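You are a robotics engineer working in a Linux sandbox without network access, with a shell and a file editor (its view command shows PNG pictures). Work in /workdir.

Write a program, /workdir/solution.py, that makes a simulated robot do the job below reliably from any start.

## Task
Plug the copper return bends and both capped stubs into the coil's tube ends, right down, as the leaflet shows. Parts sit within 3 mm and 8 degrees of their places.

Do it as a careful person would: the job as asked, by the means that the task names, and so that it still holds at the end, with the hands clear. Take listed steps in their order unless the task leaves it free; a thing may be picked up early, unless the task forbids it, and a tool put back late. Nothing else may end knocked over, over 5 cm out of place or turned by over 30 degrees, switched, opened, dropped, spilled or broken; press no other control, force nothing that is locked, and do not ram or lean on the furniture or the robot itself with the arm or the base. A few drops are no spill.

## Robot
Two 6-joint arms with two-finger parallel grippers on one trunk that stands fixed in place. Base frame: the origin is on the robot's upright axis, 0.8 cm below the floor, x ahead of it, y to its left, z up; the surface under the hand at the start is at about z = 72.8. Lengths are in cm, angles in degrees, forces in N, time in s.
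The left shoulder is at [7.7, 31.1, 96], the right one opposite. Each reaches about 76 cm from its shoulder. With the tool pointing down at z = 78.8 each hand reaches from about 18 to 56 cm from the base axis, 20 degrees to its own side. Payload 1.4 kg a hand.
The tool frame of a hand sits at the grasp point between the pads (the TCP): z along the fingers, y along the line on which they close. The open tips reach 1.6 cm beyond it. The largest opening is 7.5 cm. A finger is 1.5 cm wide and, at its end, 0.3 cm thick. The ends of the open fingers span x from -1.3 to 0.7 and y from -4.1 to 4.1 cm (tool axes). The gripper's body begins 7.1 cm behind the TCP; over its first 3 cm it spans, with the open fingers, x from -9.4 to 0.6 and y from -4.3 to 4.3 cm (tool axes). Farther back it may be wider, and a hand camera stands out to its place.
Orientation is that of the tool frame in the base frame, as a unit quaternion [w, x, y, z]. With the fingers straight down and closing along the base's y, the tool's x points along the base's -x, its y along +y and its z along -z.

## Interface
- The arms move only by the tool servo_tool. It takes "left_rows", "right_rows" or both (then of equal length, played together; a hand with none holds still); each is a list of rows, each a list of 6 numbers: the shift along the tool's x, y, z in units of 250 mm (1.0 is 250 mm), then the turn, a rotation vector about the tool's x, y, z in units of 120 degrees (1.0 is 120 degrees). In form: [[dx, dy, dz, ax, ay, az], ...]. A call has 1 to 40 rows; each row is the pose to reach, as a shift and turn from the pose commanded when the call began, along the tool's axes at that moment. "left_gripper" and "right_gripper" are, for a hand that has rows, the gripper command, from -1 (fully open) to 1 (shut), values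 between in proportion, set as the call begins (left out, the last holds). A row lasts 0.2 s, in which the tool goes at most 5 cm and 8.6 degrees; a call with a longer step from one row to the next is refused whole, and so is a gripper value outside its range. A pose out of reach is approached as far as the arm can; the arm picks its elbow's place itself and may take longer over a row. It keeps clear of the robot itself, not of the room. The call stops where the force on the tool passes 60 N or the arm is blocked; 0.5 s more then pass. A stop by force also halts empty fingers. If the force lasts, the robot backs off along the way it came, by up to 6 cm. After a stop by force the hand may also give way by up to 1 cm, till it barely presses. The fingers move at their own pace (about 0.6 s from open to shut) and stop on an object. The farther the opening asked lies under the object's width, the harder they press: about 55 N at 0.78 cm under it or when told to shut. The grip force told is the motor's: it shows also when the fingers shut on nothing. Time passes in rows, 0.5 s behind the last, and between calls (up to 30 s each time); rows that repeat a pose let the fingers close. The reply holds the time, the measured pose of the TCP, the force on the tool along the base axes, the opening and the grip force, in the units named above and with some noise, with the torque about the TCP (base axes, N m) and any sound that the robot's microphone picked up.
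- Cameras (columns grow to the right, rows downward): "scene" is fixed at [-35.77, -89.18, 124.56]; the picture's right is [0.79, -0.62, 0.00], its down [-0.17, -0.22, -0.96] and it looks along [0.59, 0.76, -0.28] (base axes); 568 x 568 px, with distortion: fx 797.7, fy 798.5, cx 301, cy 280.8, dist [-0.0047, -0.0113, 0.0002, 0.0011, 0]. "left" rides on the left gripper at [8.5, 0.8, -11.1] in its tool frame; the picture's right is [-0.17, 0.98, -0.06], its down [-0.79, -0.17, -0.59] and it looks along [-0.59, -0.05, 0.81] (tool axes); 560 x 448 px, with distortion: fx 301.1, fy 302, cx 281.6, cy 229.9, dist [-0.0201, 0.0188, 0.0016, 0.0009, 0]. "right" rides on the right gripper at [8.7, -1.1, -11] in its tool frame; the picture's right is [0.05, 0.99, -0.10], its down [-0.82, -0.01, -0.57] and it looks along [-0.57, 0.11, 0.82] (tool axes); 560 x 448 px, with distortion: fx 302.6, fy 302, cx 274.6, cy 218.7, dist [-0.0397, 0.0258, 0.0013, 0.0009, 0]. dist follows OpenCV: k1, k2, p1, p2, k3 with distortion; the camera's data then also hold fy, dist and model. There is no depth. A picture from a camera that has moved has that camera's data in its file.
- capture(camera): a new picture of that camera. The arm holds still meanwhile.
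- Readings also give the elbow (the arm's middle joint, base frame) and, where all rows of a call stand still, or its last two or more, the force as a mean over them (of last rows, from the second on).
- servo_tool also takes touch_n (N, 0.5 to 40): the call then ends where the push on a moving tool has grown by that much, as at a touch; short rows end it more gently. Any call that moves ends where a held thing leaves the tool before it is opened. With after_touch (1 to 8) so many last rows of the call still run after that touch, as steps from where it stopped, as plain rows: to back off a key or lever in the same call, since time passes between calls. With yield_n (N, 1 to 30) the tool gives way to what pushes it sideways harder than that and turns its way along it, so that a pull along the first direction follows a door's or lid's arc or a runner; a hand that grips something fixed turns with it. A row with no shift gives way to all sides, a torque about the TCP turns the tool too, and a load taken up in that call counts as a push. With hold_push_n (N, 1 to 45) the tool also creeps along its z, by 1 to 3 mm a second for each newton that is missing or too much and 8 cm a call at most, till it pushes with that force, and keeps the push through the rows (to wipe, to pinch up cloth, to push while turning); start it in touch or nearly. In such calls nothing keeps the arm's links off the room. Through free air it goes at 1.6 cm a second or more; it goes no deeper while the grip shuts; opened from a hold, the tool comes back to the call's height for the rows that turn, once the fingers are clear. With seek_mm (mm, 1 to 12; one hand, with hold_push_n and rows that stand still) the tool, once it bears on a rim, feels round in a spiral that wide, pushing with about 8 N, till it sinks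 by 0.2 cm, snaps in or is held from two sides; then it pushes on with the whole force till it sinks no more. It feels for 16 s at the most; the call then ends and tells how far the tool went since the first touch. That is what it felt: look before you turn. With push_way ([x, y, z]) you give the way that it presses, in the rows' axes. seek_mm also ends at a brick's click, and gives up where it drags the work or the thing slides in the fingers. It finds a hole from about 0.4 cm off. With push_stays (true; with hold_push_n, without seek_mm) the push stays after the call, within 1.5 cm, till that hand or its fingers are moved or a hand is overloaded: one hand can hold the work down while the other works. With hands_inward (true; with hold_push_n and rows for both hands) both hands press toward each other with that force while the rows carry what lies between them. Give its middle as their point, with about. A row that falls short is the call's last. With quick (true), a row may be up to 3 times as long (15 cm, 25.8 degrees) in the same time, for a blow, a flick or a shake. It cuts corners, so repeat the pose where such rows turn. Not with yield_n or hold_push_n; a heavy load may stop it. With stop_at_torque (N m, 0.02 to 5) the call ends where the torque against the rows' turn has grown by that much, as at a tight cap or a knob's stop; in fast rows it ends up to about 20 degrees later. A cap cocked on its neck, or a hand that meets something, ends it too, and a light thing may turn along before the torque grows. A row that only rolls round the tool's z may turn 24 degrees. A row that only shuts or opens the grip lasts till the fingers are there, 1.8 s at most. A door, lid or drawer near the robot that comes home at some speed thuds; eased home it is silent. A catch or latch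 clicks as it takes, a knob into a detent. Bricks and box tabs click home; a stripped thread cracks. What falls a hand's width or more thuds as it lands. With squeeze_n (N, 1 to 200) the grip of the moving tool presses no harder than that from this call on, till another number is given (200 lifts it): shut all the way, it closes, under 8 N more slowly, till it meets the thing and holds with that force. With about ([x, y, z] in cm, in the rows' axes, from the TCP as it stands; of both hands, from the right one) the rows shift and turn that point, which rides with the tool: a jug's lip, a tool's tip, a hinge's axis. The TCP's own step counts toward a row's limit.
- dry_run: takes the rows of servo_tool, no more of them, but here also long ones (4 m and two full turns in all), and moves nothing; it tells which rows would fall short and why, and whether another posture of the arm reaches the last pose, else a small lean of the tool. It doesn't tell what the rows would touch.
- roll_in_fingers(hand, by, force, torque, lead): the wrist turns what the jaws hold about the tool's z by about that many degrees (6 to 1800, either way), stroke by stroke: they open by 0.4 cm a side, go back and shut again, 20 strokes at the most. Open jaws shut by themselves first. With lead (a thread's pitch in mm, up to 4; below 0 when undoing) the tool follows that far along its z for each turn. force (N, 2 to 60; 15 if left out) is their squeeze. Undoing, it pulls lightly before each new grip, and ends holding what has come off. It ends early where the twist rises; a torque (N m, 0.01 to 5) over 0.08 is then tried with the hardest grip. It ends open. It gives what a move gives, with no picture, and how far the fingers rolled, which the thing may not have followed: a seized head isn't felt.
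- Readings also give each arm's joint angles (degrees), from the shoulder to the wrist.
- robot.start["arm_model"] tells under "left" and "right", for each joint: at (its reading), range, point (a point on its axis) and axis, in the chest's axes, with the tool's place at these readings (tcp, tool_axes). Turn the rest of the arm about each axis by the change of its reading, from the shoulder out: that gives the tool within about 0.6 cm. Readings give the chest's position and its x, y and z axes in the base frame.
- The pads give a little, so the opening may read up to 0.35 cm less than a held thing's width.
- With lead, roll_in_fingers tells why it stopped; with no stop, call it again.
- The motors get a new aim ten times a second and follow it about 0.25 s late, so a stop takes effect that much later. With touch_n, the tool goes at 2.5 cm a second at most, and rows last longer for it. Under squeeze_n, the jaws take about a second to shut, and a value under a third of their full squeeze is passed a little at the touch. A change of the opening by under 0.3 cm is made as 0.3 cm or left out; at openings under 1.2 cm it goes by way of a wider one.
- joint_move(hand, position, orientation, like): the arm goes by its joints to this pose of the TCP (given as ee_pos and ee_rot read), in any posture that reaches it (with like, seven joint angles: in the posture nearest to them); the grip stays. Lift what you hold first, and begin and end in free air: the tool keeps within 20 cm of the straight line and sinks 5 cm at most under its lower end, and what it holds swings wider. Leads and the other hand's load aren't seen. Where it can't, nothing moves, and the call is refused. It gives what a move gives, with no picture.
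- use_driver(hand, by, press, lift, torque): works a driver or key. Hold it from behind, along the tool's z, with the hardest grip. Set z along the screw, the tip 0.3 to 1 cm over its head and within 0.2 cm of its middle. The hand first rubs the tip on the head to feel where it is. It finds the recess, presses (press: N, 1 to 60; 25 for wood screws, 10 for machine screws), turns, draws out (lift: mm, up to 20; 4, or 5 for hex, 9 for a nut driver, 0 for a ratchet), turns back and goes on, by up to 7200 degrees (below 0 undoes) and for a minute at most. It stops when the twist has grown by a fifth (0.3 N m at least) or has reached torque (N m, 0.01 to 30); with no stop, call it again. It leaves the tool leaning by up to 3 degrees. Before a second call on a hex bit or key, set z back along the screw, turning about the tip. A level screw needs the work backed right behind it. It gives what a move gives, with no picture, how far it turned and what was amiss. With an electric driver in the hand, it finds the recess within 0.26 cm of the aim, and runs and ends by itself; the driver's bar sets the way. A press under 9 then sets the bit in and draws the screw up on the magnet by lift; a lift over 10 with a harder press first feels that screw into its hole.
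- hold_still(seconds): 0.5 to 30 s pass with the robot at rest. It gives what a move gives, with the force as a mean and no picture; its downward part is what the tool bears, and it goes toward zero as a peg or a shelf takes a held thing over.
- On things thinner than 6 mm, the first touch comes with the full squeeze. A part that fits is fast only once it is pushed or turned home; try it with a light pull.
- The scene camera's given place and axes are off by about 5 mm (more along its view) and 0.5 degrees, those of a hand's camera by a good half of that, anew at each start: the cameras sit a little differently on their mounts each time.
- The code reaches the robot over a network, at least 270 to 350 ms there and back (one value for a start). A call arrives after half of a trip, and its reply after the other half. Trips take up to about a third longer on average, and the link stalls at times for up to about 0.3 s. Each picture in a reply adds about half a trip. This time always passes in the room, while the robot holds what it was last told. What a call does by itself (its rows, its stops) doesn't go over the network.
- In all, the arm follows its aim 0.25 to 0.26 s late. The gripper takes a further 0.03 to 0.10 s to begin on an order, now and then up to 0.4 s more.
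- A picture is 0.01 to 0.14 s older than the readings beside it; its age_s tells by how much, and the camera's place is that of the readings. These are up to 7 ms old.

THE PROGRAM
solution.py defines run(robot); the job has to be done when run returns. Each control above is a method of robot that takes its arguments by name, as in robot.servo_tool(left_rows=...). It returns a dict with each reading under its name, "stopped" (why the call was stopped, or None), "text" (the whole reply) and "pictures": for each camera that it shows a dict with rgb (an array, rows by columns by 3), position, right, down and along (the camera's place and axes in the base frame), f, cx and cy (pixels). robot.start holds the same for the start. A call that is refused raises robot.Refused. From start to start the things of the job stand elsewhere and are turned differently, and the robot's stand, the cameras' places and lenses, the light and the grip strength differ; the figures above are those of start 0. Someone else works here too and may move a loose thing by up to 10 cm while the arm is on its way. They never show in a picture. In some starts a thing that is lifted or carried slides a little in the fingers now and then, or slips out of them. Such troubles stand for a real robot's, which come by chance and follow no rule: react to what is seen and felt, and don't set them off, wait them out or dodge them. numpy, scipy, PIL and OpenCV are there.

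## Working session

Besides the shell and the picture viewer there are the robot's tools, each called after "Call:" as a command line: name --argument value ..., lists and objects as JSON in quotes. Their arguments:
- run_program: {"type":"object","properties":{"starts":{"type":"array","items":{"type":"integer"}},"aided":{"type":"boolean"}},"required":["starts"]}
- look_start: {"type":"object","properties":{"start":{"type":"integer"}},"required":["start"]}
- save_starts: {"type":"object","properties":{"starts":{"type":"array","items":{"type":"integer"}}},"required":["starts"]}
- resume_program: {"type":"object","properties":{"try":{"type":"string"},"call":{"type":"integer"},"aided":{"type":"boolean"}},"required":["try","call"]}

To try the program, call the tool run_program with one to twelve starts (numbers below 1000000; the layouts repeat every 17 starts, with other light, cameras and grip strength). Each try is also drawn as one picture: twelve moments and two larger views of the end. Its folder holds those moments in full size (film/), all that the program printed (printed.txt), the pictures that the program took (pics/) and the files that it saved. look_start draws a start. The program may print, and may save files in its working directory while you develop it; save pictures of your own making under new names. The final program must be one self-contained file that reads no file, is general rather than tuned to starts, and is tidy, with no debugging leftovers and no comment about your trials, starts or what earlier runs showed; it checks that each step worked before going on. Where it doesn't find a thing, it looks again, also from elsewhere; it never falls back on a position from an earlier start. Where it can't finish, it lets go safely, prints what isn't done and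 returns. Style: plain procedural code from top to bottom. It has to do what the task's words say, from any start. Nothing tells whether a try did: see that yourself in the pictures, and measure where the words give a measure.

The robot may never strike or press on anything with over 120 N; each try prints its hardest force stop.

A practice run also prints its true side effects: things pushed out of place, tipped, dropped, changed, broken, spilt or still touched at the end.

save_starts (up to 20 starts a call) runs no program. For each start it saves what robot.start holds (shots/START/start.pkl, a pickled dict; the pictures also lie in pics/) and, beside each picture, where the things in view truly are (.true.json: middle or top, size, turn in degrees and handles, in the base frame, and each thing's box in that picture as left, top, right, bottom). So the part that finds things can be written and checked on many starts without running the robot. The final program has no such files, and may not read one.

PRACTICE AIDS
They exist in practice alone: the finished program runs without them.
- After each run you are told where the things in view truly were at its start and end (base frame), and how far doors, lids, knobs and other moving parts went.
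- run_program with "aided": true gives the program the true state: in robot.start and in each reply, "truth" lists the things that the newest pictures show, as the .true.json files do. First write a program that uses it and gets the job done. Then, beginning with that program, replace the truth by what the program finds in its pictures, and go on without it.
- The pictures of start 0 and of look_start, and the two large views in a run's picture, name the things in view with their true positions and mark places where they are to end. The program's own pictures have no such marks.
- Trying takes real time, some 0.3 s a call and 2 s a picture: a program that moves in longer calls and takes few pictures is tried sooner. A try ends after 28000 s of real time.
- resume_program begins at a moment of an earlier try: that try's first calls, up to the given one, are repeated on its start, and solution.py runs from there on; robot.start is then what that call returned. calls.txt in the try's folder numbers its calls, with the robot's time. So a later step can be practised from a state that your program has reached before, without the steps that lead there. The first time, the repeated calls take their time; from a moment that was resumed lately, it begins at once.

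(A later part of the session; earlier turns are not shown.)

```bash
cd /workdir && rm -rf runs/021*/pics; for s in 82 71 84 77; do echo == $s; grep -E "DROP|PLAN|SETBACK|PUT|stray|grip |TEXT" runs/021_start$s/note.txt | grep -v "can be gripped" | sed 's/the held thing left.*/LEFT/; s/SETBACK the part slipped.*/SLIP/' | awk '/PLAN/{p=$0; g=""; next} /grip [0-9]/{g=$3; next} {if(p){print p, "grip", g; p=""} print}' | dev/sq | cut -c1-120; done
```

```text
== 82
[77] PLAN 0 bend left [-7. 23. -12.] 1.00 (0, 12, 0, 1.4) 1.22 1.44 grip 1.02
[93] DROP bend [-7.04 23.09 -10.41]
[96] SLIP
[315] PLAN 4 bend left [-8. 23. -12.] 1.00 (0, 12, 0, 1.4) .96 1.37 grip 1.10
[330] DROP bend [-6.86 23.38 -10.13]
[333] SLIP
[452] PLAN 6 bend left [-7. 23. -11.] -.00 (90, 42, -44, .5) 2.19 2.96 grip 1.22
[467] SETBACK the held part could not be measured
[467] PUT [-10.47 -.85 -11.9] .00
[513] PLAN 6 bend left [-11. -1. -12.] -.00 (90, 42, -44, .5) 2.45 2.96 grip 1.24
[526] SETBACK the held part could not be measured
[526] PUT [-7.02 2.91 -11.9] .00
[571] PLAN 6 bend left [-8. 3. -12.] .00 (90, 42, -44, .5) 3.57 2.96 grip 1.22
[587] SETBACK the held part could not be measured
[587] PUT [-7.07 14.13 -11.9] .00
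[632] PLAN 6 bend left [-8. 14. -12.] -.00 (90, 42, -44, .5) 4.58 2.96 grip 1.21
[648] SETBACK the held part could not be measured
[648] PUT [-10.31 13.7 -11.9] .00
[694] PLAN 6 bend left [-10. 14. -12.] -.00 (90, 42, -44, .5) 5.22 2.96 grip 1.18
[710] SETBACK the held part could not be measured
[710] PUT [-7.14 .15 -11.9] .00
[849] PLAN 8 yellow left [-14. -23. -12.] 1.00 (0, 24, 0, 1.4) 1.38 .78 grip 1.66
[864] DROP yellow [-13.61 -23.89 -10.22]
[867] SLIP
[906] PLAN 8 yellow right [-15. -23. -11.] .10 (0, 80, 0, .8) 4.67 2.05 grip 1.66
[924] TEXT stopped in row 7 (right hand): LEFT
[926] SLIP
[966] PLAN 8 yellow left [-11. -19. -12.] .10 (0, -88, 0, .8) 4.13 inf grip 1.66
[983] PUT [-12.31 8.95 -11.83] .09
[989] PLAN 8 yellow left [-12. 9. -12.] .10 (0, 72, 0, .8) 4.74 1.73 grip 1.68
[1033] TEXT ['left hand out of reach, approached as far as the arm can: row 6 (row 6: the arm would meet the other arm; 
[1035] SETBACK the arm was held up
== 71
[77] PLAN 0 bend left [-2. 23. -12.] 1.00 (36, 12, 0, 1.2) 1.98 1.00 grip 1.26
[91] DROP bend [.51 23.38 -7.83]
[94] SLIP
[370] PLAN 5 bend left [-2. 23. -11.] -.00 (-90, -18, 44, .8) 3.00 4.18 grip 1.26
[411] DROP bend [-1.02 -6.94 2.79]
[414] SLIP
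[488] stray bend [-1.74 -6.73 -1.66] [.26 -.92 .28] .81 .88 False
[488] PLAN 5 bend left [-2. -7. -2.] .30 (90, -3, 22, .6) 20.28 inf grip .00
[502] SETBACK a grip missed its part
[575] stray bend [-1.82 -6.55 -1.43] [.31 -.92 .25] .79 .90 False
[575] PLAN 5 bend left [-2. -7. -1.] .20 (-90, 12, -62, .5) 21.43 inf grip 1.15
[589] PUT [-8.58 -12.33 -11.9] .00
[595] PLAN 5 bend right [-2. -23. -12.] 1.00 (-24, 27, 0, 1.2) 1.71 1.39 grip 1.22
[611] TEXT stopped in row 9 (right hand): LEFT
[613] SLIP
[688] stray bend [-2.34 -7.43 -.91] [.52 -.85 -.02] .91 .97 False
[688] PLAN 4 bend left [-2. -7. -1.] -.00 (-90, 57, 62, .5) 3.25 inf grip 1.15
[702] PUT [-8.61 .06 -9.11] -.84
[708] PLAN 4 bend right [-1. -23. -11.] .00 (90, 12, 62, .5) 2.01 inf grip 1.29
[725] PUT [-7.49 -6.96 -10.81] -.29
[774] PLAN 5 bend left [-9. . -9.] -.80 (-90, 42, 62, .5) 1.62 inf grip 
[777] SETBACK a part is not where it was seen
[816] PLAN 5 bend right [-7. -7. -11.] -.30 (79, -3, 44, .4) 2.60 2.74 grip .96
[834] TEXT stopped in row 4 (right hand): LEFT
[836] SLIP
[1013] PLAN 8 yellow left [-14. -16. -12.] 1.00 (0, 24, 0, 1.4) 1.29 .81 grip 1.74
[1028] DROP yellow [-12.79 -17.01 -10.16]
[1031] SLIP
== 84
[75] PLAN 0 bend left [-2. 23. -12.] 1.00 (24, 27, 0, 1.2) 1.27 1.04 grip 1.15
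[91] DROP bend [-.36 23.08 -9.51]
[94] SLIP
[186] PLAN 1 bend right [-14. 10. -12.] 1.00 (-24, 27, 0, 1.2) 1.35 .94 grip 1.22
[275] DROP bend [2.03 -.54 2.03]
[278] SLIP
[318] stray bend [-17.99 37.68 -13.11] [.18 -.1 .98] .70 .58 False
[318] PLAN 1 bend left [-1. 20. -11.] -.20 (-90, 57, 62, .5) 1.62 inf grip 1.26
[334] PUT [-11.44 7.57 -9.5] -.71
[340] PLAN 1 bend left [-11. 8. -10.] -.70 (-90, 57, 44, .5) 2.09 inf grip 
[342] SETBACK a part is not where it was seen
[415] stray bend [1.98 -.57 .02] [-.03 -. 1.] .98 .90 False
[465] PLAN 2 bend right [-7. -23. -12.] 1.00 (-24, 12, 0, 1.3) 1.09 1.02 grip 1.26
[479] TEXT stopped in row 2 (right hand): LEFT
[481] SLIP
[598] PLAN 4 bend right [-12. 9. -12.] -.00 (-90, 42, -22, .5) 1.80 2.79 grip 1.20
[641] SETBACK a part may not sit in its place
[767] PLAN 7 blue left [-15. -21. -12.] 1.00 (0, 40, 0, 1.4) 1.83 .79 grip 2.14
[781] DROP blue [-14.31 -21.26 -10.71]
== 77
[75] PLAN 0 bend left [-2. 23. -12.] 1.00 (36, 12, 0, 1.2) 1.33 1.18 grip 1.12
[91] DROP bend [.78 23.2 -7.9]
[94] SLIP
[185] PLAN 1 bend right [2. -23. -12.] 1.00 (-24, 27, 0, 1.2) 1.23 1.09 grip 1.14
[200] TEXT stopped in row 2 (right hand): LEFT
[202] SLIP
[243] stray bend [4.13 -23.13 -10.93] [.86 -.06 -.51] .94 .77 False
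[243] PLAN 1 bend left [-4. 23. -11.] -.00 (90, 27, 44, .5) 1.67 inf grip 1.22
[257] TEXT stopped in row 7 (left hand): LEFT
[259] SLIP
[298] stray bend [4.07 -23.12 -10.95] [.86 -.07 -.51] .94 .78 False
[298] PLAN 1 bend left [-4. 23. -11.] -.00 (90, 42, 44, .5) 1.39 inf grip 1.19
[312] PUT [-8.3 12.17 -11.9] .00
[398] PLAN 3 bend left [3. 23. -12.] 1.00 (24, 27, 0, 1.2) 1.41 1.07 grip 1.14
[415] DROP bend [4.55 23.16 -9.55]
[418] SLIP
[458] stray bend [9.26 20.92 -11.73] [-.9 .34 -.28] .90 .74 False
[458] stray bend [11.69 25.15 -11.88] [-.07 .99 -.16] .75 .00 False
[458] stray bend [10.48 28.65 -11.93] [.36 -.93 .09] .67 .00 False
[458] stray bend [4.08 -23.07 -10.89] [.85 -.06 -.52] .93 .75 False
[458] PLAN 3 bend left [9. 21. -12.] -.30 (79, 12, -44, .4) 14.35 inf grip 1.23
[476] PUT [-7.45 1.77 -11.9] .00
[625] PLAN 5 bend right [-3. -29. -13.] 1.00 (60, -3, 0, 1.2) 1.78 4.81 grip 1.23
[717] stray bend [4.44 -23.03 -10.92] [.86 -.07 -.51] .94 .76 False
[755] stray bend [4.55 -23.03 -11.] [.86 -.07 -.51] .93 .77 False
[793] stray bend [4.62 -23.07 -11.04] [.86 -.06 -.51] .93 .78 False
[831] stray bend [4.43 -23.08 -10.91] [.85 -.07 -.52] .93 .77 False
[869] stray bend [4.49 -23.08 -10.99] [.86 -.07 -.51] .93 .76 False
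```

```bash
cd /workdir && wc -l src/*.py && cat src/h_run.py && cat src/g_handle.py
```

```text
  308 src/a_base.py
  428 src/b_vision.py
  321 src/c_motion.py
  146 src/d_survey.py
  188 src/e_parts.py
  129 src/f_plan.py
  252 src/g_handle.py
   89 src/h_run.py
 1861 total


# ---------------------------------------------------------------- the job

def take_stock(job, views, before):
    """Finds the loose parts: first those seen before, then those plainly at rest, then strays, then doubtful ones."""
    job["loose"] = find_again(views, before, job["seated"])
    for _ in range(2):
        job["loose"] += find_parts(views, all_but(job)) if missing(job) else []
    job["loose"] = [part for part in job["loose"] if part["doubt"] < 1.5 and sunk(part["kind"], part["pose"]) < 0.6]
    if missing(job):
        guesses = [guess for guess in guess_parts(views, all_but(job)) if guess[1] in missing(job)]
        for _, kind, pose in thinned(guesses, 3, 6):
            job["loose"] += find_stray(views, kind, pose, all_but(job)) if kind in missing(job) else []
        job["loose"] += find_parts(views, all_but(job)) if missing(job) else []
    say("FOUND", *[(p["kind"][0], p["pose"][:3, 3].round(1).tolist(), round(float(p["pose"][2, 2]), 2), round(float(p["share"]), 2)) for p in job["loose"]], keep_survey(job, views))


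def survey(job):
    """Finds anew which seats are filled and where the loose parts lie, looking farther while some are missing."""
    overview, views, before = inspect(job), [], job["loose"]
    for looks in (SIDE_VIEWS, WIDER_VIEWS):
        if not open_seats(job):
            return
        views += [view for arm in job["arms"][::-1] for view in scan(job, arm, looks)]
        take_stock(job, views, before)
        if not missing(job):
            return
    seat = open_seats(job)[0]
    job["loose"] += find_stray(overview, seat["kind"], raised(seat["pose"], 0.3), all_but(job))


def work(job, chance):
    """Goes on with the job from whatever state it is in."""
    for arm in job["arms"]:
        if arm["held"]:
            put_down(job, arm)
    survey(job)
    regrips = 0
    while open_seats(job):
        arm, part, pose, grip, direct = choose(job, chance)
        pick(job, arm, part, pose, grip)
        if direct:
            plug(job, arm, open_seats(job)[0])
            chance = regrips = 0
        else:
            put_down(job, arm)
            regrips += 1
        if regrips > 3:
            raise Setback("no grip was found that serves at the seat")
    inspect(job)
    if open_seats(job):
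        raise Setback("a part does not sit in its place")


def finish(job):
    """Sets down what is still held and takes the hands clear."""
    for _ in range(4):
        troubles = []
        for arm in sorted(job["arms"], key=lambda arm: not arm["held"]):
            try:
                if arm["held"]:
                    put_down(job, arm)
                park(job, arm)
            except Setback as trouble:
                troubles.append(f"The {arm['side']} hand is not clear: {trouble}.")
        if not troubles:
            return
    print(*troubles)


def run(robot):
    """Works until all parts are in; after a setback it looks round afresh and goes on."""
    left, right = make_arm(robot, "left"), make_arm(robot, "right")
    left["partner"], right["partner"] = right, left
    job = dict(arms=[left, right], loose=[], seated=[], seats=[seat_of(step) for step in STEPS])
    setbacks = []
    while len(setbacks) < 16 and setbacks.count(len(job["seated"])) < 6:
        try:
            work(job, 2 * max(0, setbacks.count(len(job["seated"])) - 0.5))
            break
        except (Setback, robot.Refused, np.linalg.LinAlgError) as trouble:
            print(f"Setback with {len(job['seated'])} parts in: {trouble}.")
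            say("SETBACK", trouble)
            setbacks.append(len(job["seated"]))
    finish(job)
    for seat in open_seats(job):
        print(f"Not done: {NAMES[seat['kind']]} in tube ends {seat['holes']}.")
    print(f"{len(job['seated'])} of {len(STEPS)} parts are in place.")


# ---------------------------------------------------------------- picking up and putting down

def set_loose(job, parts, changed):
    """Replaces the list of loose parts; the grips on those near the change have to be thought over."""
    job["loose"] = parts
    for part in parts:
        if norm(gap(part["pose"], changed["pose"])[:3]) < 14:
            part.pop("holds", None)


def let_go(arm, kind):
    """Takes the load off the arm, opens the fingers a little and draws them back."""
    arm["held"] = None
    play(arm, [arm["joints"]] * 3, WIDTH[kind] + GAPE)
    glide(arm, backed(tool_pose(arm), 4))


def sight_loose(job, arm, part, pose, width):
    """A loose part's pose, corrected across the line of sight by a new picture; None if it is not seen near there."""
    view, kind, others = snap(arm), part["kind"], all_but(job, part)
    eye = view["camera"][:3, 3]
    ray = carry(pose, [0, 0, 2]) - eye
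    nearer = [other for other in others if norm(carry(other["pose"], [0, 0, 2]) - eye) < norm(ray)]
    view["hand"] = np.maximum(view["hand"], cv2.dilate(cover(view, nearer), np.ones((17, 17), np.uint8)))
    if not showing([view], kind, pose):         # out of sight, so the grip has to tell
        return pose
    doubt = spread(width, 0.2)
    doubt[:3, :3] -= 0.998 * width ** 2 * np.outer(unit(ray), unit(ray))
    for tries, least in ((1, 0.7), (12, 0.45), (1, 0.45)):
        seen, share = sight_part([view], kind, pose, doubt, others, tries)
        say("part", tries, deg(gap(seen, pose))[[0, 1, 2, 5]], share, keep("pick", kind, [view], seen))
        if share > least and norm(seen[:3, 3] - part["pose"][:3, 3]) < 0.9:
            return seen
    return None


def approach(job, arm, part, pose, grip):
    """Brings the open fingers round a part, looking at it again and again on the way in; gives its pose as seen."""
    others, lying = obstacles(job, arm), abs(pose[2, 2]) < 0.35 and not on_coil(part)
    for distance in (10, 4, 1.8, 0):
        goal = reach(arm, backed(pose @ grip, distance), margin=3.0)
        if distance < 4:
            glide(arm, backed(pose @ grip, distance))
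        elif distance == 4 or (goal is not None and clearance(dict(arm, opening=3.5), goal, others) > 2):
            travel(arm, goal, others, WIDTH[part["kind"]] + GAPE)
        else:
            continue
        seen = sight_loose(job, arm, part, pose, 0.3 if distance > 3 else 0.15)
        if seen is not None:
            pose = seen
        elif distance > 3:
            raise Setback("a part is not where it was seen")
        if distance < (4 if lying else 1):
            weight = np.diag([1 if lying else 0.6, 1, 0.3, 1, 1, 2]) @ block_diag(*[(pose @ grip)[:3, :3].T] * 2)
            say("  near", distance, deg(gap(inv(backed(pose @ grip, distance)) @ tool_pose(arm), np.eye(4)))[:3])
            trim(arm, np.eye(4), backed(pose @ grip, distance), weight, 0.14, 3)
    if lying:                           # the fingertips have to reach the ground beside it
        bow(arm, TOUCH)
        play(arm, [arm["joints"]] * 3, WIDTH[part["kind"]] + 0.45)
        bow(arm, 1.4 * TOUCH)
    else:
        relax(arm)
    return pose


def pick(job, arm, part, pose, grip):
    """Takes a part, sees by the opening that it is held, and lifts it."""
    make_room(job, arm)
    part["doubt"] += 1                  # should this fail, the part has to be found afresh
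    kind, pose = part["kind"], approach(job, arm, part, pose, grip)
    play(arm, [arm["command"]] * 4, 0)
    say("grip", arm["opening"], deg(gap(inv(pose @ grip) @ tool_pose(arm), np.eye(4))))
    if abs(arm["opening"] - WIDTH[kind]) > 0.5:
        let_go(arm, kind)
        raise Setback("a grip missed its part")
    set_loose(job, [other for other in job["loose"] if other is not part], part)
    arm["held"], lifted = dict(kind=kind, pose=inv(grip)), raised(tool_pose(arm), LIFT)
    if pose[2, 2] > 0.5:
        pull(arm)
    glide(arm, lifted)


def spare_place(job, arm):
    """A free pose on the board for the held part, at best one from which it can be taken straight to its seat."""
    kind, others, options = arm["held"]["kind"], obstacles(job, arm), []
    steady = [pose for pose in rests(kind) if oddness(raised(pose, BOARD)) < 0.04]
    for trial in range(2500):
        if trial < 1000:
            like = alike(kind, steady[RANDOM.integers(len(steady)) * (kind == "bend" or trial % 2)])
            pose = like[RANDOM.integers(len(like))]
        elif len(options) < 3:          # the hand cannot set it down flat, so it may tip over the last bit
            tool = turn("z", RANDOM.uniform(0, 360)) @ turn("y", RANDOM.uniform(-30, 30)) @ DOWN
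            pose = raised(resting(kind, tool @ arm["held"]["pose"][:3, :3]), trial / 1000 - 1)
        else:
            break
        part = dict(kind=kind, pose=moved(pose, [*RANDOM.uniform((-13, -16), (-7, 16)), BOARD]), doubt=0)
        balls = thing_balls([part])
        if cdist(balls[:, :3], others[:, :3]).min() > 3 and -13 < balls[:, 0].min() and balls[:, 0].max() < -6.5:
            cost = strain(arm, part["pose"] @ inv(arm["held"]["pose"]), kind, others, LIFT, tight=True)
            options += [(cost + 100 * oddness(part["pose"]) + abs(balls[:, 0].mean() + 9), part)] * bool(cost < np.inf)
    if not options:
        raise Setback("there is no place to put the part down")
    seat = seat_holds(job, open_seats(job)[0])
    options = sorted(options, key=lambda option: option[0])[:40:4]
    return min(options, key=lambda option: option[0] + min(60, (pick_holds(job, option[1]) + seat).min()))[1]


def lift_off(arm):
    """Takes the held part straight up from the tube ends, if it is down there."""
    x, y, z = held_pose(arm)[:3, 3]
    if abs(x) < 5 and abs(y) < 17 and z < HOVER - SEAT - 1:
        lifted = raised(tool_pose(arm), HOVER - SEAT - z)
        if z < 0:
            pull(arm)
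        glide(arm, lifted)


def put_down(job, arm):
    """Sets the held part down on the board."""
    lift_off(arm)
    make_room(job, arm)
    part = spare_place(job, arm)
    tool = part["pose"] @ inv(arm["held"]["pose"])
    say("PUT", part["pose"][:3, 3], part["pose"][2, 2])
    travel(arm, reach(arm, raised(tool, LIFT), margin=2.4), obstacles(job, arm))
    glide(arm, raised(tool, 0.15))
    bow(arm, TOUCH)
    relax(arm)
    set_loose(job, job["loose"] + [part], part)
    let_go(arm, part["kind"])


# ---------------------------------------------------------------- plugging in

def two_views(job, things):
    """A picture from each hand, located by the tube ends in it; one that shows too few of them counts for less."""
    views = [snap(arm) for arm in job["arms"]]
    for arm, view in zip(job["arms"], views):
        masked = dict(view, hand=with_partner(arm, view))
        seen = sight_coil(arm, masked, things)
        view["camera"], view["slack"] = masked["camera"], 0 if seen else 4
        say(view.update(seen=seen and (round(float(seen["share"]), 2), seen["count"])))
    return [dict(view, hand=with_partner(arm, view)) for arm, view in zip(job["arms"], views)]


def sight_held(job, arm, anew=False):
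    """Measures how the part sits in the fingers, anew or from how it sat before; tells whether it was made out."""
    kind, seated, axes = arm["held"]["kind"], job["seated"], block_diag(*[tool_pose(arm)[:3, :3]] * 2)
    views = two_views(job, seated + [dict(kind=kind, pose=held_pose(arm))])
    doubt = axes @ spread((0.5, 0.2, 0.5), (5, 10, 5)) @ axes.T if anew else spread(0.1, 1.5)
    pose, share = sight_part(views, kind, held_pose(arm), doubt, seated, 24 if anew else 1)
    if anew and share < 0.7:
        pose, share = sight_part(views, kind, pose, spread(0.8, 30), seated, 80)
    say("held", deg(gap(pose, held_pose(arm))), share, [v["seen"] for v in views], keep("held", kind, views, pose))
    made_out = share > (0.55 if anew else 0.3)
    if made_out:
        arm["held"]["pose"] = inv(tool_pose(arm)) @ pose
    return made_out


def seat_for(job, arm, seat):
    """That like pose of the seat which suits the grip as it is now; once over the seat, one that is little turned."""
    others, poses, now = thing_balls([CUPS] + all_but(job)), alike(seat["kind"], seat["pose"]), held_pose(arm)
    costs = [strain(arm, pose @ inv(arm["held"]["pose"]), seat["kind"], others, LIFT, tight=True)
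             + 8 * norm(gap(pose, now)[3:]) * (now[2, 3] > 0) for pose in poses]
    if min(costs) == np.inf:
        raise Setback("the part sits badly in the fingers")
    return poses[np.argmin(costs)]


def hover(job, arm, seat):
    """Holds the part over its seat and measures it there, helped by the other hand's camera; gives its goal."""
    goal, measured = seat_for(job, arm, seat), False
    for slope, swing in ((68, 0), (60, 20), (60, -20), (45, 30), (45, -30), (68, 0)):
        off, tool = gap(held_pose(arm), raised(goal, HOVER - 0.5)), goal @ inv(arm["held"]["pose"])
        above = [reach(arm, raised(tool, height), margin=2.4) for height in np.linspace(HOVER, LIFT, 3)]
        coming = [joints for joints in above + [reach(arm, backed(tool, back), margin=0) for back in (0, 4)]
                  if joints is not None]
        if norm(off[:3]) > 2.5 or norm(off[3:]) > 0.2:
            make_room(job, arm)
            travel(arm, coming[0], obstacles(job, arm))
        elif measured:
            return goal
        view = look_at(job, arm["partner"], goal[:3, 3] + [0, 0, 3], 0, slope, 25, swing, coming[-2:])
        measured = view and track_coil(job, arm["partner"], view) and sight_held(job, arm, anew=True)
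        goal = seat_for(job, arm, seat)
    raise Setback("the held part could not be measured")


def align(job, arm, goal):
    """Sets the part's ends on the line along which the shoulder will lower them onto the goal."""
    for _ in range(4):
        sight_held(job, arm)
        rider = arm["held"]["pose"]
        x, y, z = point_jacobian(arm, rider[:3, 3])[:3, 1]
        weight = block_diag([[1, 0, -x / z], [0, 1, -y / z]], [0, 0, PITCH / 2 * (arm["held"]["kind"] == "bend")])
        say("  off", weight @ gap(held_pose(arm), goal), deg(gap(held_pose(arm), goal))[2:5])
        if norm(weight @ gap(goal, held_pose(arm))) < 0.09:
            return
        trim(arm, rider, goal, weight, 0.055, 5)


def insert(job, arm, goal, nudge):
    """Lowers the part onto the tube ends and pushes it home; tells whether it went in."""
    glide(arm, raised(goal, SEAT + 0.9) @ inv(arm["held"]["pose"]))
    align(job, arm, moved(goal, [*nudge, SEAT]))
    bow(arm, (held_pose(arm)[2, 3] + 0.9) / -coil_jacobian(arm, arm["joints"])[2, 1], 5)
    for force in (0, 8, 14, 21):
        if force:
            push(arm, force)
            relax(arm)
        sight_held(job, arm)
        off = gap(held_pose(arm), goal)
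        say("  push", force, deg(off), true_off(arm, goal))
        if norm(off[:2]) > 0.7 or (off[2] > SEAT - 0.3 and (force or norm(off[:2]) > 0.25)):
            return False
        if force and off[2] < 0.18:
            break
    return True


def filled(job, seat, views):
    """Whether the pictures show a part that sits right down in a seat."""
    kind, things = seat["kind"], [other for other in job["seated"] if other is not seat]
    pose, share = sight_part(views, kind, seat["pose"], spread((0.05, 0.05, 0.3), 1.5), things, 6)
    say("  check", seat["holes"], share, deg(gap(pose, seat["pose"])), true_off(job["arms"][0], seat["pose"], kind), keep("check", kind, views, pose))
    return share > 0.65 and abs(pose[2, 3] + SEAT) < 0.3


def inspect(job):
    """Looks over the coil from both sides and notes anew which seats are filled; gives the pictures."""
    views = [view for arm in job["arms"] for view in coil_views(job, arm)]
    job["seated"] = [seat for seat in job["seated"] if filled(job, seat, views)]
    while open_seats(job) and filled(job, open_seats(job)[0], views):
        job["seated"].append(open_seats(job)[0])
    return views


def plug(job, arm, seat):
    """Plugs the held part in, lets go of it and sees that it stays."""
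    for nudge in ((0, 0), (0, 0), (0.16, 0), (-0.16, 0), (0, 0.16), (0, -0.16)):
        if insert(job, arm, hover(job, arm, seat), nudge):
            break
        lift_off(arm)
    else:
        raise Setback("the part would not go in")
    job["seated"].append(seat)
    let_go(arm, seat["kind"])
    if not filled(job, seat, two_views(job, job["seated"])):
        raise Setback("a part may not sit in its place")
```

```bash
cd /workdir && cat src/f_plan.py && cat dev/build.sh
```

```text
# ---------------------------------------------------------------- choosing parts and grips

def make_grip(kind, pitch, inset, cost, roll=0, along=0):
    """The tool's pose in the part's frame.

    The tool is pitched about its closing line, rolled about the tube and led along the arc by these angles;
    the part lies by inset behind the fingertips.
    """
    rotation, centre = turn("y", roll) @ turn("z", 90) @ DOWN @ turn("y", -pitch), frame(place=(0, 0, LEG))
    contact = FINGER[2] * [1, 0, 1] - inset * np.array([0.55, 0, 0.83])
    on_top = frame(rotation, [0, 0, GRIP_HEIGHT[kind]] - rotation @ contact)
    grip = dict(pose=centre @ frame(turn("x", along)) @ inv(centre) @ on_top, cost=cost)
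    say(grip.update(name=(roll, pitch, along, round(float(inset), 1))))
    return grip


def bend_grips():
    """Grips on the top of a standing bend, and grips from the side for one that lies."""
    grips = []
    for pitch, sign in product(range(-18, 58, 15), (1, -1)):
        slant, cost = np.cos(np.radians(pitch - 33)), ((pitch - 12) / 30) ** 2
        grips += [make_grip("bend", pitch, (1.35 - roll / 160) / slant, cost + roll / 25, sign * roll)
                  for roll in (0, 24, 36, 48, 60, 75)[sign < 0:]]
        cost += 4 * (pitch < 10)
        grips += [make_grip("bend", pitch, depth / slant, cost + extra + abs(along) / 50, sign * roll, along)
                  for roll, depth, extra in ((90, 0.5, 4), (79, 0.35, 7)) for along in (0, 22, -22, 44, -44, 62, -62)]
    return grips


def stub_grips(kind):
    """Deep grips from above, shallow ones that reach farther, and grips from the side for a stub that lies."""
    kinds = ((range(-8, 70, 8), 1.45, 0), (range(16, 57, 8), 0.55, 3), ([72, 80, 88, 96, *range(-128, -70, 8)], 0.8, 0))
    return [make_grip(kind, pitch, inset, extra + min(((pitch - 16) / 30) ** 2, 6))
            for pitches, inset, extra in kinds for pitch in pitches]


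GRIPS = dict(bend=bend_grips(), yellow=stub_grips("yellow"), blue=stub_grips("blue"))


def alike(kind, pose):
    """The poses in which a part looks the same."""
    return [pose @ frame(turn("z", angle)) for angle in range(0, 360, 180 if kind == "bend" else 15)]


def seat_of(step):
    """The seat that a step of the leaflet fills, with the part's pose in it."""
    kind, holes = step
    along = HOLES[holes[0]] - HOLES[holes[-1]]
    return dict(kind=kind, holes=holes, pose=frame(turn("z", np.degrees(np.arctan2(-along[0], along[1]))),
                                                   HOLES[list(holes)].mean(0) - [0, 0, SEAT]))


def strain(arm, tool, kind, others, lift, tight=False):
    """How hard it is to hold a part with the tool there, to draw back from it and to lift it; inf if impossible.

    A plan keeps margins for the part's shifting in the fingers; once it is held, things may be tight.
    """
    if tool[2, 2] > (0.4 if tight else 0.1):
        return np.inf
    balls, room, postures = hand_balls(WIDTH[kind] + GAPE), np.inf, [None]
    for distance in (0, 1.5, 4):
        free = free_space(arm, placed_balls(backed(tool, distance), balls), others)
        room = min(room, (free - (0.04 if tight else 0.075) * norm(balls[:, :3], axis=1)).min() + 0.2 + 0.3 * tight)
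        if room < 0:
            return np.inf
    for pose in (tool, backed(tool, 2 if tight else 4), raised(tool, lift)):
        joints = reach(arm, pose, postures[-1], 2.5 if tight else 6)
        if joints is None or link_room(arm, joints, placed_balls(pose, balls), others) < (-0.1 if tight else 0.8):
            return np.inf
        postures.append(joints)
    inward = max(0, postures[1][0] * arm["axes"][0, 2] * -arm["sign"])
    sight = carry(tool, np.linspace(arm["mount"][:3, 3], (0, 0, 1), 14))
    blind = (cdist(sight, others[:, :3]) < others[:, 3] + 1.0).any()
    stiff = sum(reach(arm, frame(turn(axis, angle) @ tool[:3, :3], tool[:3, 3]), postures[1], 3) is None
                for axis, angle in product("xyz", (-10, 10)))
    limit = min(leeway(arm, joints) for joints in postures[1:])
    return 0.35 / (room + 0.15) + 25 / limit + inward ** 2 + 3 * blind + 1.5 * stiff


def holds(job, thing, round_it, lift):
    """The strain of each arm with each grip on a part or seat; tight grips count only where there are no others.

    It is noted on the thing, along with the like pose that suits each of them best.
    """
    kind, poses, others = thing["kind"], alike(thing["kind"], thing["pose"]), thing_balls([CUPS] + round_it)
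    for tight in (False, True):
        if "holds" not in thing:
            table = np.array([[[strain(arm, pose @ grip["pose"], kind, others, lift, tight) for pose in poses]
                               for grip in GRIPS[kind]] for arm in job["arms"]])
            if tight or table.min() < np.inf:
                thing["holds"], thing["likes"] = table.min(2) + 10 * tight, np.array(poses)[table.argmin(2)]
    return thing["holds"]


def pick_holds(job, part):
    """The cost of taking a loose part, for each arm and grip."""
    return holds(job, part, all_but(job, part), LIFT) + [grip["cost"] for grip in GRIPS[part["kind"]]]


def seat_holds(job, seat):
    """The cost of filling a seat after those before it, for each arm and grip."""
    return holds(job, seat, job["seats"][:STEPS.index((seat["kind"], seat["holes"]))] + job["seated"], HOVER)


def choose(job, chance):
    """The arm, the part, its like pose and the grip for the next seat, such that the later seats get parts too.

    Some chance varies the choice.  Also tells whether that grip serves at the seat or has to be changed on the way.
    """
    kind = open_seats(job)[0]["kind"]
    parts = [part for part in job["loose"] if part["kind"] == kind]
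    parts = list(filter(on_coil, parts)) or parts
    if not parts:
        raise Setback("no part for the next place was found")
    picks = np.array([pick_holds(job, part) + part["doubt"] for part in parts])
    picks += chance * RANDOM.random(picks.shape)
    seats = np.array([seat_holds(job, seat) for seat in open_seats(job) if seat["kind"] == kind])
    costs = picks + np.minimum(seats, 60)[:, None]
    best = np.minimum(costs.min((2, 3)), 100)
    best[0] += 1000 * (best[0] == 100)
    chosen = linear_sum_assignment(best[:len(parts)])[1][0]
    if best[0, chosen] > 100:
        raise Setback("no part can be gripped")
    side, grip = np.unravel_index(costs[0, chosen].argmin(), seats[0].shape)
    part = parts[chosen]
    say("PLAN", len(job["seated"]), kind, job["arms"][side]["side"], part["pose"][:3, 3].round(), round(part["pose"][2, 2], 1), GRIPS[kind][grip]["name"], picks[chosen, side, grip] - GRIPS[kind][grip]["cost"], seats[0, side, grip])
    return job["arms"][side], part, part["likes"][side, grip], GRIPS[kind][grip]["pose"], seats[0, side, grip] < 60
#!/bin/bash
# build.sh [extra files]  -> dev solution ; build.sh final -> final solution
cd /workdir
if [ "$1" = final ]; then cat src/*.py | grep -v '^ *say(' > solution.py
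else (echo 'def say(*a): pass'; cat src/*.py "$@" dev/devlog.py) > solution.py; fi
python3 -c "exec(open('solution.py').read())" && wc -l solution.py; rm -rf __pycache__
```

```bash
cd /workdir && cat src/e_parts.py src/d_survey.py
```

```text
# ---------------------------------------------------------------- finding the loose parts

def unexplained(view, known):
    """A picture with the known things masked, and with only those tones that neither wood nor red paint can have."""
    tones = np.clip((view["tones"] - np.float32([0.6, 0.45, 0.15])) * 2.5, 0, 1)
    tones[view["red"], COPPER] = 0
    tones = cv2.GaussianBlur(cv2.morphologyEx(tones, cv2.MORPH_CLOSE, np.ones((7, 7), np.uint8)), (0, 0), 2)
    mask = cv2.dilate(cover(view, [CUPS, *known]), np.ones((3, 3), np.uint8))
    return dict(view, tones=tones, hand=np.maximum(view["hand"], mask))


def evidence(views, points):
    """How coppery, yellow and blue each point looks in the pictures that show it."""
    total, shown = np.zeros(points.shape), np.full(points.shape[:-1], 0.5)
    for view in views:
        pixels = project(view, view["camera"], points)
        visible = sample(1 - view["hand"], pixels) > 0.5
        visible[visible] = ~hidden(view["camera"][:3, 3], points[visible])
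        total[visible] += sample(view["tones"], pixels[visible])
        shown += visible
    return total / shown[..., None]


def probes(kind, rest):
    """Points in and round a part, each with a colour and with how much that colour there speaks for the part."""
    if kind == "bend":
        inside, around = ([(0, radius * np.cos(a), LEG + radius * np.sin(a)) for a in np.radians(angles)]
                          for radius, angles in ((PITCH / 2, (90, 8, 35, 62, 118, 145, 172)), (3.6, (0, 35, 145, 180))))
        inside += [(0, y, 0.45) for y in (-PITCH / 2, PITCH / 2) if rest[2, 2] < 0.5]
        return np.array([(*p, COPPER, 1 / len(inside)) for p in inside] + [(*p, COPPER, -0.17) for p in around])
    cap = PROFILES[kind][-1][4]
    return np.array([(0, 0, 6.3, cap, 0.7)] + [(0, 0, z, COPPER, 0.15) for z in (1.8, 2.8, 3.8)] +
                    [(*point, cap, -0.1) for point in ring(np.array([0, 0, 6.3]), [0, 0, 1], 1.9, 6)[0]])


def resting(kind, rotation):
    """The pose of a part so turned whose lowest point is on the level 0."""
    return frame(rotation, (0, 0, -(SHAPES[kind]["hulls"] @ rotation[2]).min()))


def rests(kind):
    """The poses in which a part may stand or lie on the level 0, flat or across an edge."""
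    leans = [(0, 0), (0, 90), (14, 0), (0, 78), (0, 102), (12, 90), (-12, 90)] if kind == "bend" else [(0, 0), (0, 85)]
    return [resting(kind, turn("z", yaw) @ turn("x", x) @ turn("y", y)) for x, y in leans
            for yaw in range(0, 360 if x or y else 180 if kind == "bend" else 1, 12)]


def oddness(pose):
    """A small penalty for standing on top of a rack, for lying and for leaning."""
    return 0.05 * (pose[2, 3] > RACK - 0.2) + 0.03 * (pose[2, 2] < 0.5) + 0.05 * (np.abs(pose[2, :3]).max() < 0.995)


def guess_parts(views, known):
    """Scores, kinds and poses of further parts that the colours suggest, the likeliest first."""
    cell, guesses, views = 0.3, [], [unexplained(view, known) for view in views]
    grid = np.stack(np.meshgrid(*map(np.arange, (-21, -48, BENCH), (10, 48, RACK + 7), [cell] * 3), indexing="ij"), -1)
    colours = np.concatenate([evidence(views, slab) for slab in np.array_split(grid, 6)])
    colours = np.pad(colours, [(0, 20), (0, 20), (0, 20), (0, 0)])
    for kind in GRIP_HEIGHT:
        for rest, level in product(rests(kind), LEVELS):
            probe = probes(kind, rest)
            pose, colour = moved(rest, [*-carry(rest, probe[0, :3])[:2], level]), np.int32(probe[:, 3])
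            x, y, z = np.int32(np.round((carry(pose, probe[:, :3]) - [0, 0, BENCH]) / cell)).T
            i, j = np.nonzero((colours[:-20, :-20, z[0], colour[0]] > 0.4) & (grid[:, :, 0, 0] > BENCH_EDGE))
            scores = colours[i[:, None] + x, j[:, None] + y, z, colour] @ probe[:, 4] - oddness(pose)
            guesses += [(scores[k], kind, moved(pose, [*grid[i[k], j[k], 0, :2], 0]))
                        for k in np.flatnonzero(scores > 0.33)]
    return sorted(guesses, key=lambda guess: -guess[0])


def thinned(guesses, per_place, most):
    """The best guesses that differ from each other, with only so many for one place."""
    middles, kept = np.full((1, 3), 99.0), []
    for score, kind, pose in guesses:
        middle = carry(pose, [0, 0, 1.2 if kind == "bend" else 6.3])
        apart = norm(middles - middle, axis=1)
        if len(kept) < most and apart.min() > 0.65 and (apart < 2.5).sum() < per_place:
            middles = np.vstack([middles, middle])
            kept.append((score, kind, pose))
    return kept


def showing(views, kind, pose):
    """The pictures in which a part in this pose would be seen."""
    return [view for view in views if len(silhouette(view, kind, inv(pose) @ view["camera"], 0)[0]) >= 16]


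def ground(points, boxes, margin):
    """The height of the ground under each point, with the boxes widened by a margin."""
    inside = (points[:, None, :2] > boxes[:, 0, :2] - margin) & (points[:, None, :2] < boxes[:, 1, :2] + margin)
    return np.where(inside.all(2), boxes[:, 1, 2], BENCH).max(1)


def heights_over_ground(kind, pose, margin):
    """How high each point of a part is over the ground.  Upright parts stand in the racks' holes, on the board."""
    points = carry(pose, SHAPES[kind]["hulls"].reshape(-1, 3))
    return points[:, 2] - ground(points, BOXES[2:4 if pose[2, 2] > 0.92 else None], margin)


def sunk(kind, pose):
    """How deep a part in this pose would reach into the ground."""
    return max(0, -heights_over_ground(kind, pose, -0.45).min())


def unrest(kind, pose):
    """How far a part in this pose would be sunk, or either half of it would float."""
    heights, y = heights_over_ground(kind, pose, 0.35), SHAPES[kind]["hulls"][..., 1].ravel()
    return max(sunk(kind, pose), heights[y > 0].min(), heights[y < 0].min())


def clashes(kind, pose, things):
    """Whether a part in this pose would reach deep into other things."""
    balls, others = thing_balls([dict(kind=kind, pose=pose)]), thing_balls(things)
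    return (cdist(balls[:, :3], others[:, :3]) < balls[:, 3:] + others[:, 3] - 0.65).any()


def fit_resting(views, kind, pose, things):
    """Fits a part without changing its lean and sets it on the ground; gives its pose and a mark."""
    pose = sight_part(views, kind, pose, spread(0.4, (0.02, 0.02, 5)), things, slack=2.5)[0]
    drops = np.array(LEVELS) - carry(pose, SHAPES[kind]["hulls"])[..., 2].min()
    cost, drop = min((0.2 * abs(drop) + 0.19 * unrest(kind, raised(pose, drop)), drop) for drop in drops)
    sliding = spread((0.3, 0.3, 0.002), (0.02, 0.02, 4))
    pose, share = sight_part(views, kind, raised(pose, drop), sliding, things, slack=2.5)
    return pose, share - 0.7 * cost - oddness(pose)


def find_parts(views, known):
    """The parts that the pictures show at rest on the ground, besides the known ones."""
    fitted, found = [], []
    for score, kind, pose in thinned(guess_parts(views, known), 5, 160):
        seeing = showing(views, kind, pose)
        pose, mark = fit_resting(seeing, kind, pose, known) if len(seeing) > 1 else (pose, 0)
        say("guess", kind, score, carry(pose, [0, 0, 1.85]), mark)
        if mark > 0.55:
            fitted.append((mark + 0.6 * score + (kind != "bend"), kind, pose, seeing))
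    for _, kind, pose, seeing in sorted(fitted, key=lambda entry: -entry[0]):
        things = known + found
        own = np.array([cover(view, [dict(kind=kind, pose=pose)]) for view in seeing])
        taken = own * [cover(view, things) for view in seeing]
        if taken.sum() < 0.4 * own.sum() and not clashes(kind, pose, things):
            leans = [(0, 0), (14, 0), (-14, 0)] if pose[2, 2] > 0.5 else [(0, 0), (0, 12), (0, -12)]
            trials = [pose @ frame(place=(0, 0, LEG)) @ frame(turn("x", x) @ turn("y", y)) @ frame(place=(0, 0, -LEG))
                      for x, y in leans[:3 if kind == "bend" else 1]]
            pose, mark = max((fit_resting(seeing, kind, trial, things) for trial in trials), key=lambda pair: pair[1])
            found.append(dict(kind=kind, pose=pose, doubt=30 * max(0, 0.7 - mark)))
            say(found[-1].update(share=mark))
    return found


def find_again(views, parts, seated):
    """Those parts that were seen for sure before and are still there; one now half hidden keeps its former pose."""
    found = []
    for part in parts:
        kind, pose, things = part["kind"], part["pose"], [other for other in parts + seated if other is not part]
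        seeing = showing(views, kind, pose)
        if len(seeing) > 1 and not part["doubt"]:
            anew, mark = fit_resting(seeing, kind, pose, things)
            if mark > 0.75 or sight_part(seeing, kind, pose, spread(0.02, 0.2), things, slack=1.5)[1] > 0.45:
                found.append(dict(kind=kind, pose=anew if mark > 0.75 else pose, doubt=0))
                say(found[-1].update(share=mark))
    return found


def find_stray(views, kind, pose, known):
    """The part that lies or leans in any way near a pose, as a list of one or none."""
    views = showing(views, kind, pose)[:10]
    if len(views) < 2:
        return []
    pose = sight_part(views, kind, pose, spread((1.5, 1.8, 0.8), 50), known, 160, slack=1.5)[0]
    pose, share = sight_part(views, kind, pose, spread(0.3, 8), known, 12, slack=1.5)
    toward = sum(unit(view["camera"][:3, 3] - pose[:3, 3]) for view in views)
    afloat = max(0, heights_over_ground(kind, pose, 0.35).min())
    if afloat < 1:                      # the ground tells its distance better than the pictures do
        pose = moved(pose, toward / toward[2] * (sunk(kind, pose) - afloat))
    part = dict(kind=kind, pose=pose, doubt=0.1)
    own, rest = np.array([cover(view, [part]) > 0 for view in views]), [unexplained(view, known) for view in views]
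    bare = own & [view["hand"] == 0 for view in rest]
    coloured = (bare & [view["tones"].max(2) > 0.2 for view in rest]).sum() / max(bare.sum(), 0.4 * own.sum(), 1)
    say("stray", kind, pose[:3, 3], pose[:3, 2], share, float(coloured), clashes(kind, pose, known), keep("stray", kind, views[:4], pose), part.update(share=share))
    return [part] if share > 0.56 and coloured > 0.3 and not clashes(kind, pose, known) else []


def missing(job):
    """The kinds of which the job needs more parts than are known."""
    known, needed = [thing["kind"] for thing in all_but(job)], [kind for kind, _ in STEPS]
    return {kind for kind in needed if known.count(kind) < needed.count(kind)}


# ---------------------------------------------------------------- looking round

def park(job, arm):
    """Takes the hand aside, high over its own end of the bench."""
    goal = inverse(arm, frame(turn("z", 25 * arm["sign"]) @ turn("y", -10) @ DOWN, (30, 46 * arm["sign"], 100)))
    if norm(goal - arm["joints"]) > 0.2:
        travel(arm, goal, obstacles(job, arm))


def make_room(job, arm):
    """Parks the other arm; where this one hems it in, this one goes first."""
    try:
        park(job, arm["partner"])
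    except Setback:
        park(job, arm)
        park(job, arm["partner"])


def look_at(job, arm, aim, twist, slope, distance, swing=0, coming=()):
    """A picture of a place, taken as nearly as can be with the given twist, slope off the vertical and distance.

    The arm keeps clear of the other arm and of the postures that are coming for it.  None if there is no such view.
    """
    other, opened, away = arm["partner"], dict(arm, opening=7.5), aim - shoulder(arm)
    screen = np.vstack([arm_balls(other, joints) for joints in (other["joints"], *coming)])
    others, screen = np.vstack([obstacles(job, arm), padded(screen)]), screen[norm(screen[:, :3] - aim, axis=1) > 3.5]
    heading = np.degrees(np.arctan2(away[1], away[0])) + swing
    changes = product(range(-32, 33, 8), (0, -25, 25, -50, 50), (0, -15, 15, -30, 30), (0, 3, 6, 10))
    for more, twisted, swung, farther in sorted(changes, key=lambda c: np.abs(c) @ [1, 0.4, 0.8, 2.5]):
        line_of_sight = turn("z", heading + swung) @ turn("y", -min(slope + more, 80))
        rotation = line_of_sight @ turn("z", twist + twisted) @ DOWN @ turn("y", 22)
        eye = aim + line_of_sight[:, 2] * (distance + farther)
        if (cdist(np.linspace(aim, eye, 30), screen[:, :3]) < screen[:, 3] + 0.6).any():
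            continue
        joints = reach(arm, frame(rotation, eye - rotation @ arm["mount"][:3, 3]), margin=7.0)
        if joints is not None and clearance(opened, joints, others) > 2.5 and not hidden(eye, np.array([aim]))[0]:
            travel(arm, joints, others)
            if arm["opening"] < 7.2 and not arm["held"]:
                play(arm, [arm["command"]] * 3, 7.5)
            return snap(arm)
    return None


def learn(arm, seen):
    """Adds a sighting of the coil to the arm's calibration and drops any that disagrees with the rest."""
    arm["sightings"].append(seen)
    misses = calibrate(arm)
    if misses.max() > 4:
        say("drop", arm["side"], seen["share"], seen["count"], misses.argmax(), len(misses), misses.max())
        del arm["sightings"][misses.argmax()]
        calibrate(arm)
    if not arm["partner"]["sightings"]:
        arm["partner"]["errors"][:7] = arm["errors"][:7]


def find_coil(job, arm, view):
    """Finds the coil in a picture although the arm's errors are not well known yet, and learns from it."""
    guess, sure = search_coil(view), len(arm["sightings"]) >= 3
    found = [sight_coil(arm, view, job["seated"])] if sure else []
    if guess is not None:
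        offset = view["camera"] @ inv(guess)
        whole = sample(1 - view["hand"], project(view, guess, HOLES[[0, 15]] * 1.22)).min() > 0.5
        if not whole and not arm["sightings"]:      # the pattern may be a pitch off, so it only serves to aim better
            arm["errors"][:2] = to_base(arm["errors"], offset)[:2, 3]
            return False
        if sure or not whole:
            steps = np.vstack([HOLES - HOLES[3], HOLES - HOLES[11]])
            guess = moved(guess, steps[norm(steps - offset[:3, 3], axis=1).argmin()])
        found.append(sight_coil(arm, view, job["seated"], guess))
    if any(found):
        learn(arm, max(filter(None, found), key=lambda seen: seen["share"]))
    return any(found)


def measure_arm(job, arm):
    """Looks at the coil from several sides to learn where it is and how the arm and its camera are off."""
    arm["sightings"] = []
    for x, y in ((0, 3), (0, 4), (0, 15), (0, 2), (8, 5), (0, 6), (-6, -10), (0, 0)):
        views = [look_at(job, arm, (x, y * arm["sign"], 1), 20 * arm["sign"], 44 + x, 33)]
        if views[0] and find_coil(job, arm, views[0]):
            break
    else:
        raise Setback("the coil was not found")
    for y, twist, slope, distance in COIL_VIEWS:
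        view = look_at(job, arm, (0, y * arm["sign"], 0.1), twist * arm["sign"], slope, distance)
        if view:
            find_coil(job, arm, view)
            views.append(view)
    if len(arm["sightings"]) < 5:
        raise Setback("the coil was not seen well enough")
    sight_fingers(arm, views)
    calibrate(arm)
    say("errors", arm["side"], len(arm["sightings"]), arm["errors"], arm["fingers_seen"], gap(arm["mount"], arm["told_mount"])[:3])


def track_coil(job, arm, view):
    """Finds the coil in the newest picture; if it has been shifted, both arms' calibrations move along with it."""
    things = job["seated"] + [dict(other["held"], pose=held_pose(other)) for other in job["arms"] if other["held"]]
    view["hand"], guess = with_partner(arm, view), slide_to_coil(view, job["seated"])
    slid, seen = sight_coil(arm, dict(view), things, guess), sight_coil(arm, dict(view), things)
    if slid and (not seen or slid["share"] > seen["share"] + 0.03):
        seen = slid
    if not seen:
        return False
    view["camera"], reckoned = seen["tool"] @ seen["mount"], tool_at(arm, view["joints"], view["play"])
    x, y, _, _, _, yaw = gap(seen["tool"] @ inv(reckoned), np.eye(4))
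    say("track", arm["side"], x, y, np.degrees(yaw), seen["share"], seen is slid)
    if norm([x, y, 15 * yaw]) > 0.45:
        for each in job["arms"]:
            for sighting in each["sightings"]:
                sighting["tool"] = frame(turn("z", np.degrees(yaw)), (x, y, 0)) @ sighting["tool"]
            if each["sightings"]:
                calibrate(each)
    return True


def coil_views(job, arm):
    """Pictures of the coil.  An arm that has not been measured, or no longer finds the coil, is measured first."""
    make_room(job, arm)
    for measured in (len(arm["sightings"]) >= 5, False):
        if not measured:
            measure_arm(job, arm)
        looks = (look_at(job, arm, (0, y * arm["sign"], 1), 0, 55, 28, swing * arm["sign"])
                 for y, swing in ((6, -10), (3, 25)))
        views = [view for view in looks if view and track_coil(job, arm, view)]
        if views:
            return views
    raise Setback("the coil was not found")


def scan(job, arm, looks):
    """Pictures of places on the arm's own side; the coil, where it shows, refines the arm's calibration."""
    make_room(job, arm)
    views, sign = [], arm["sign"]
    for x, y, twist, slope, swing in looks + RANDOM.normal(0, [0.5, 0.5, 4, 2, 4], np.shape(looks)):
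        view = look_at(job, arm, (x, y * sign, -11), twist * sign, slope, 27, swing * sign)
        seen = view and sight_coil(arm, view, job["seated"])
        if seen and seen["count"] > 120:
            learn(arm, seen)
        views += [view] if view else []
    for view in views:
        view["camera"] = tool_at(arm, view["joints"], view["play"]) @ camera_mount(arm)
        say(view.update(side=arm["side"]))
    return views
```

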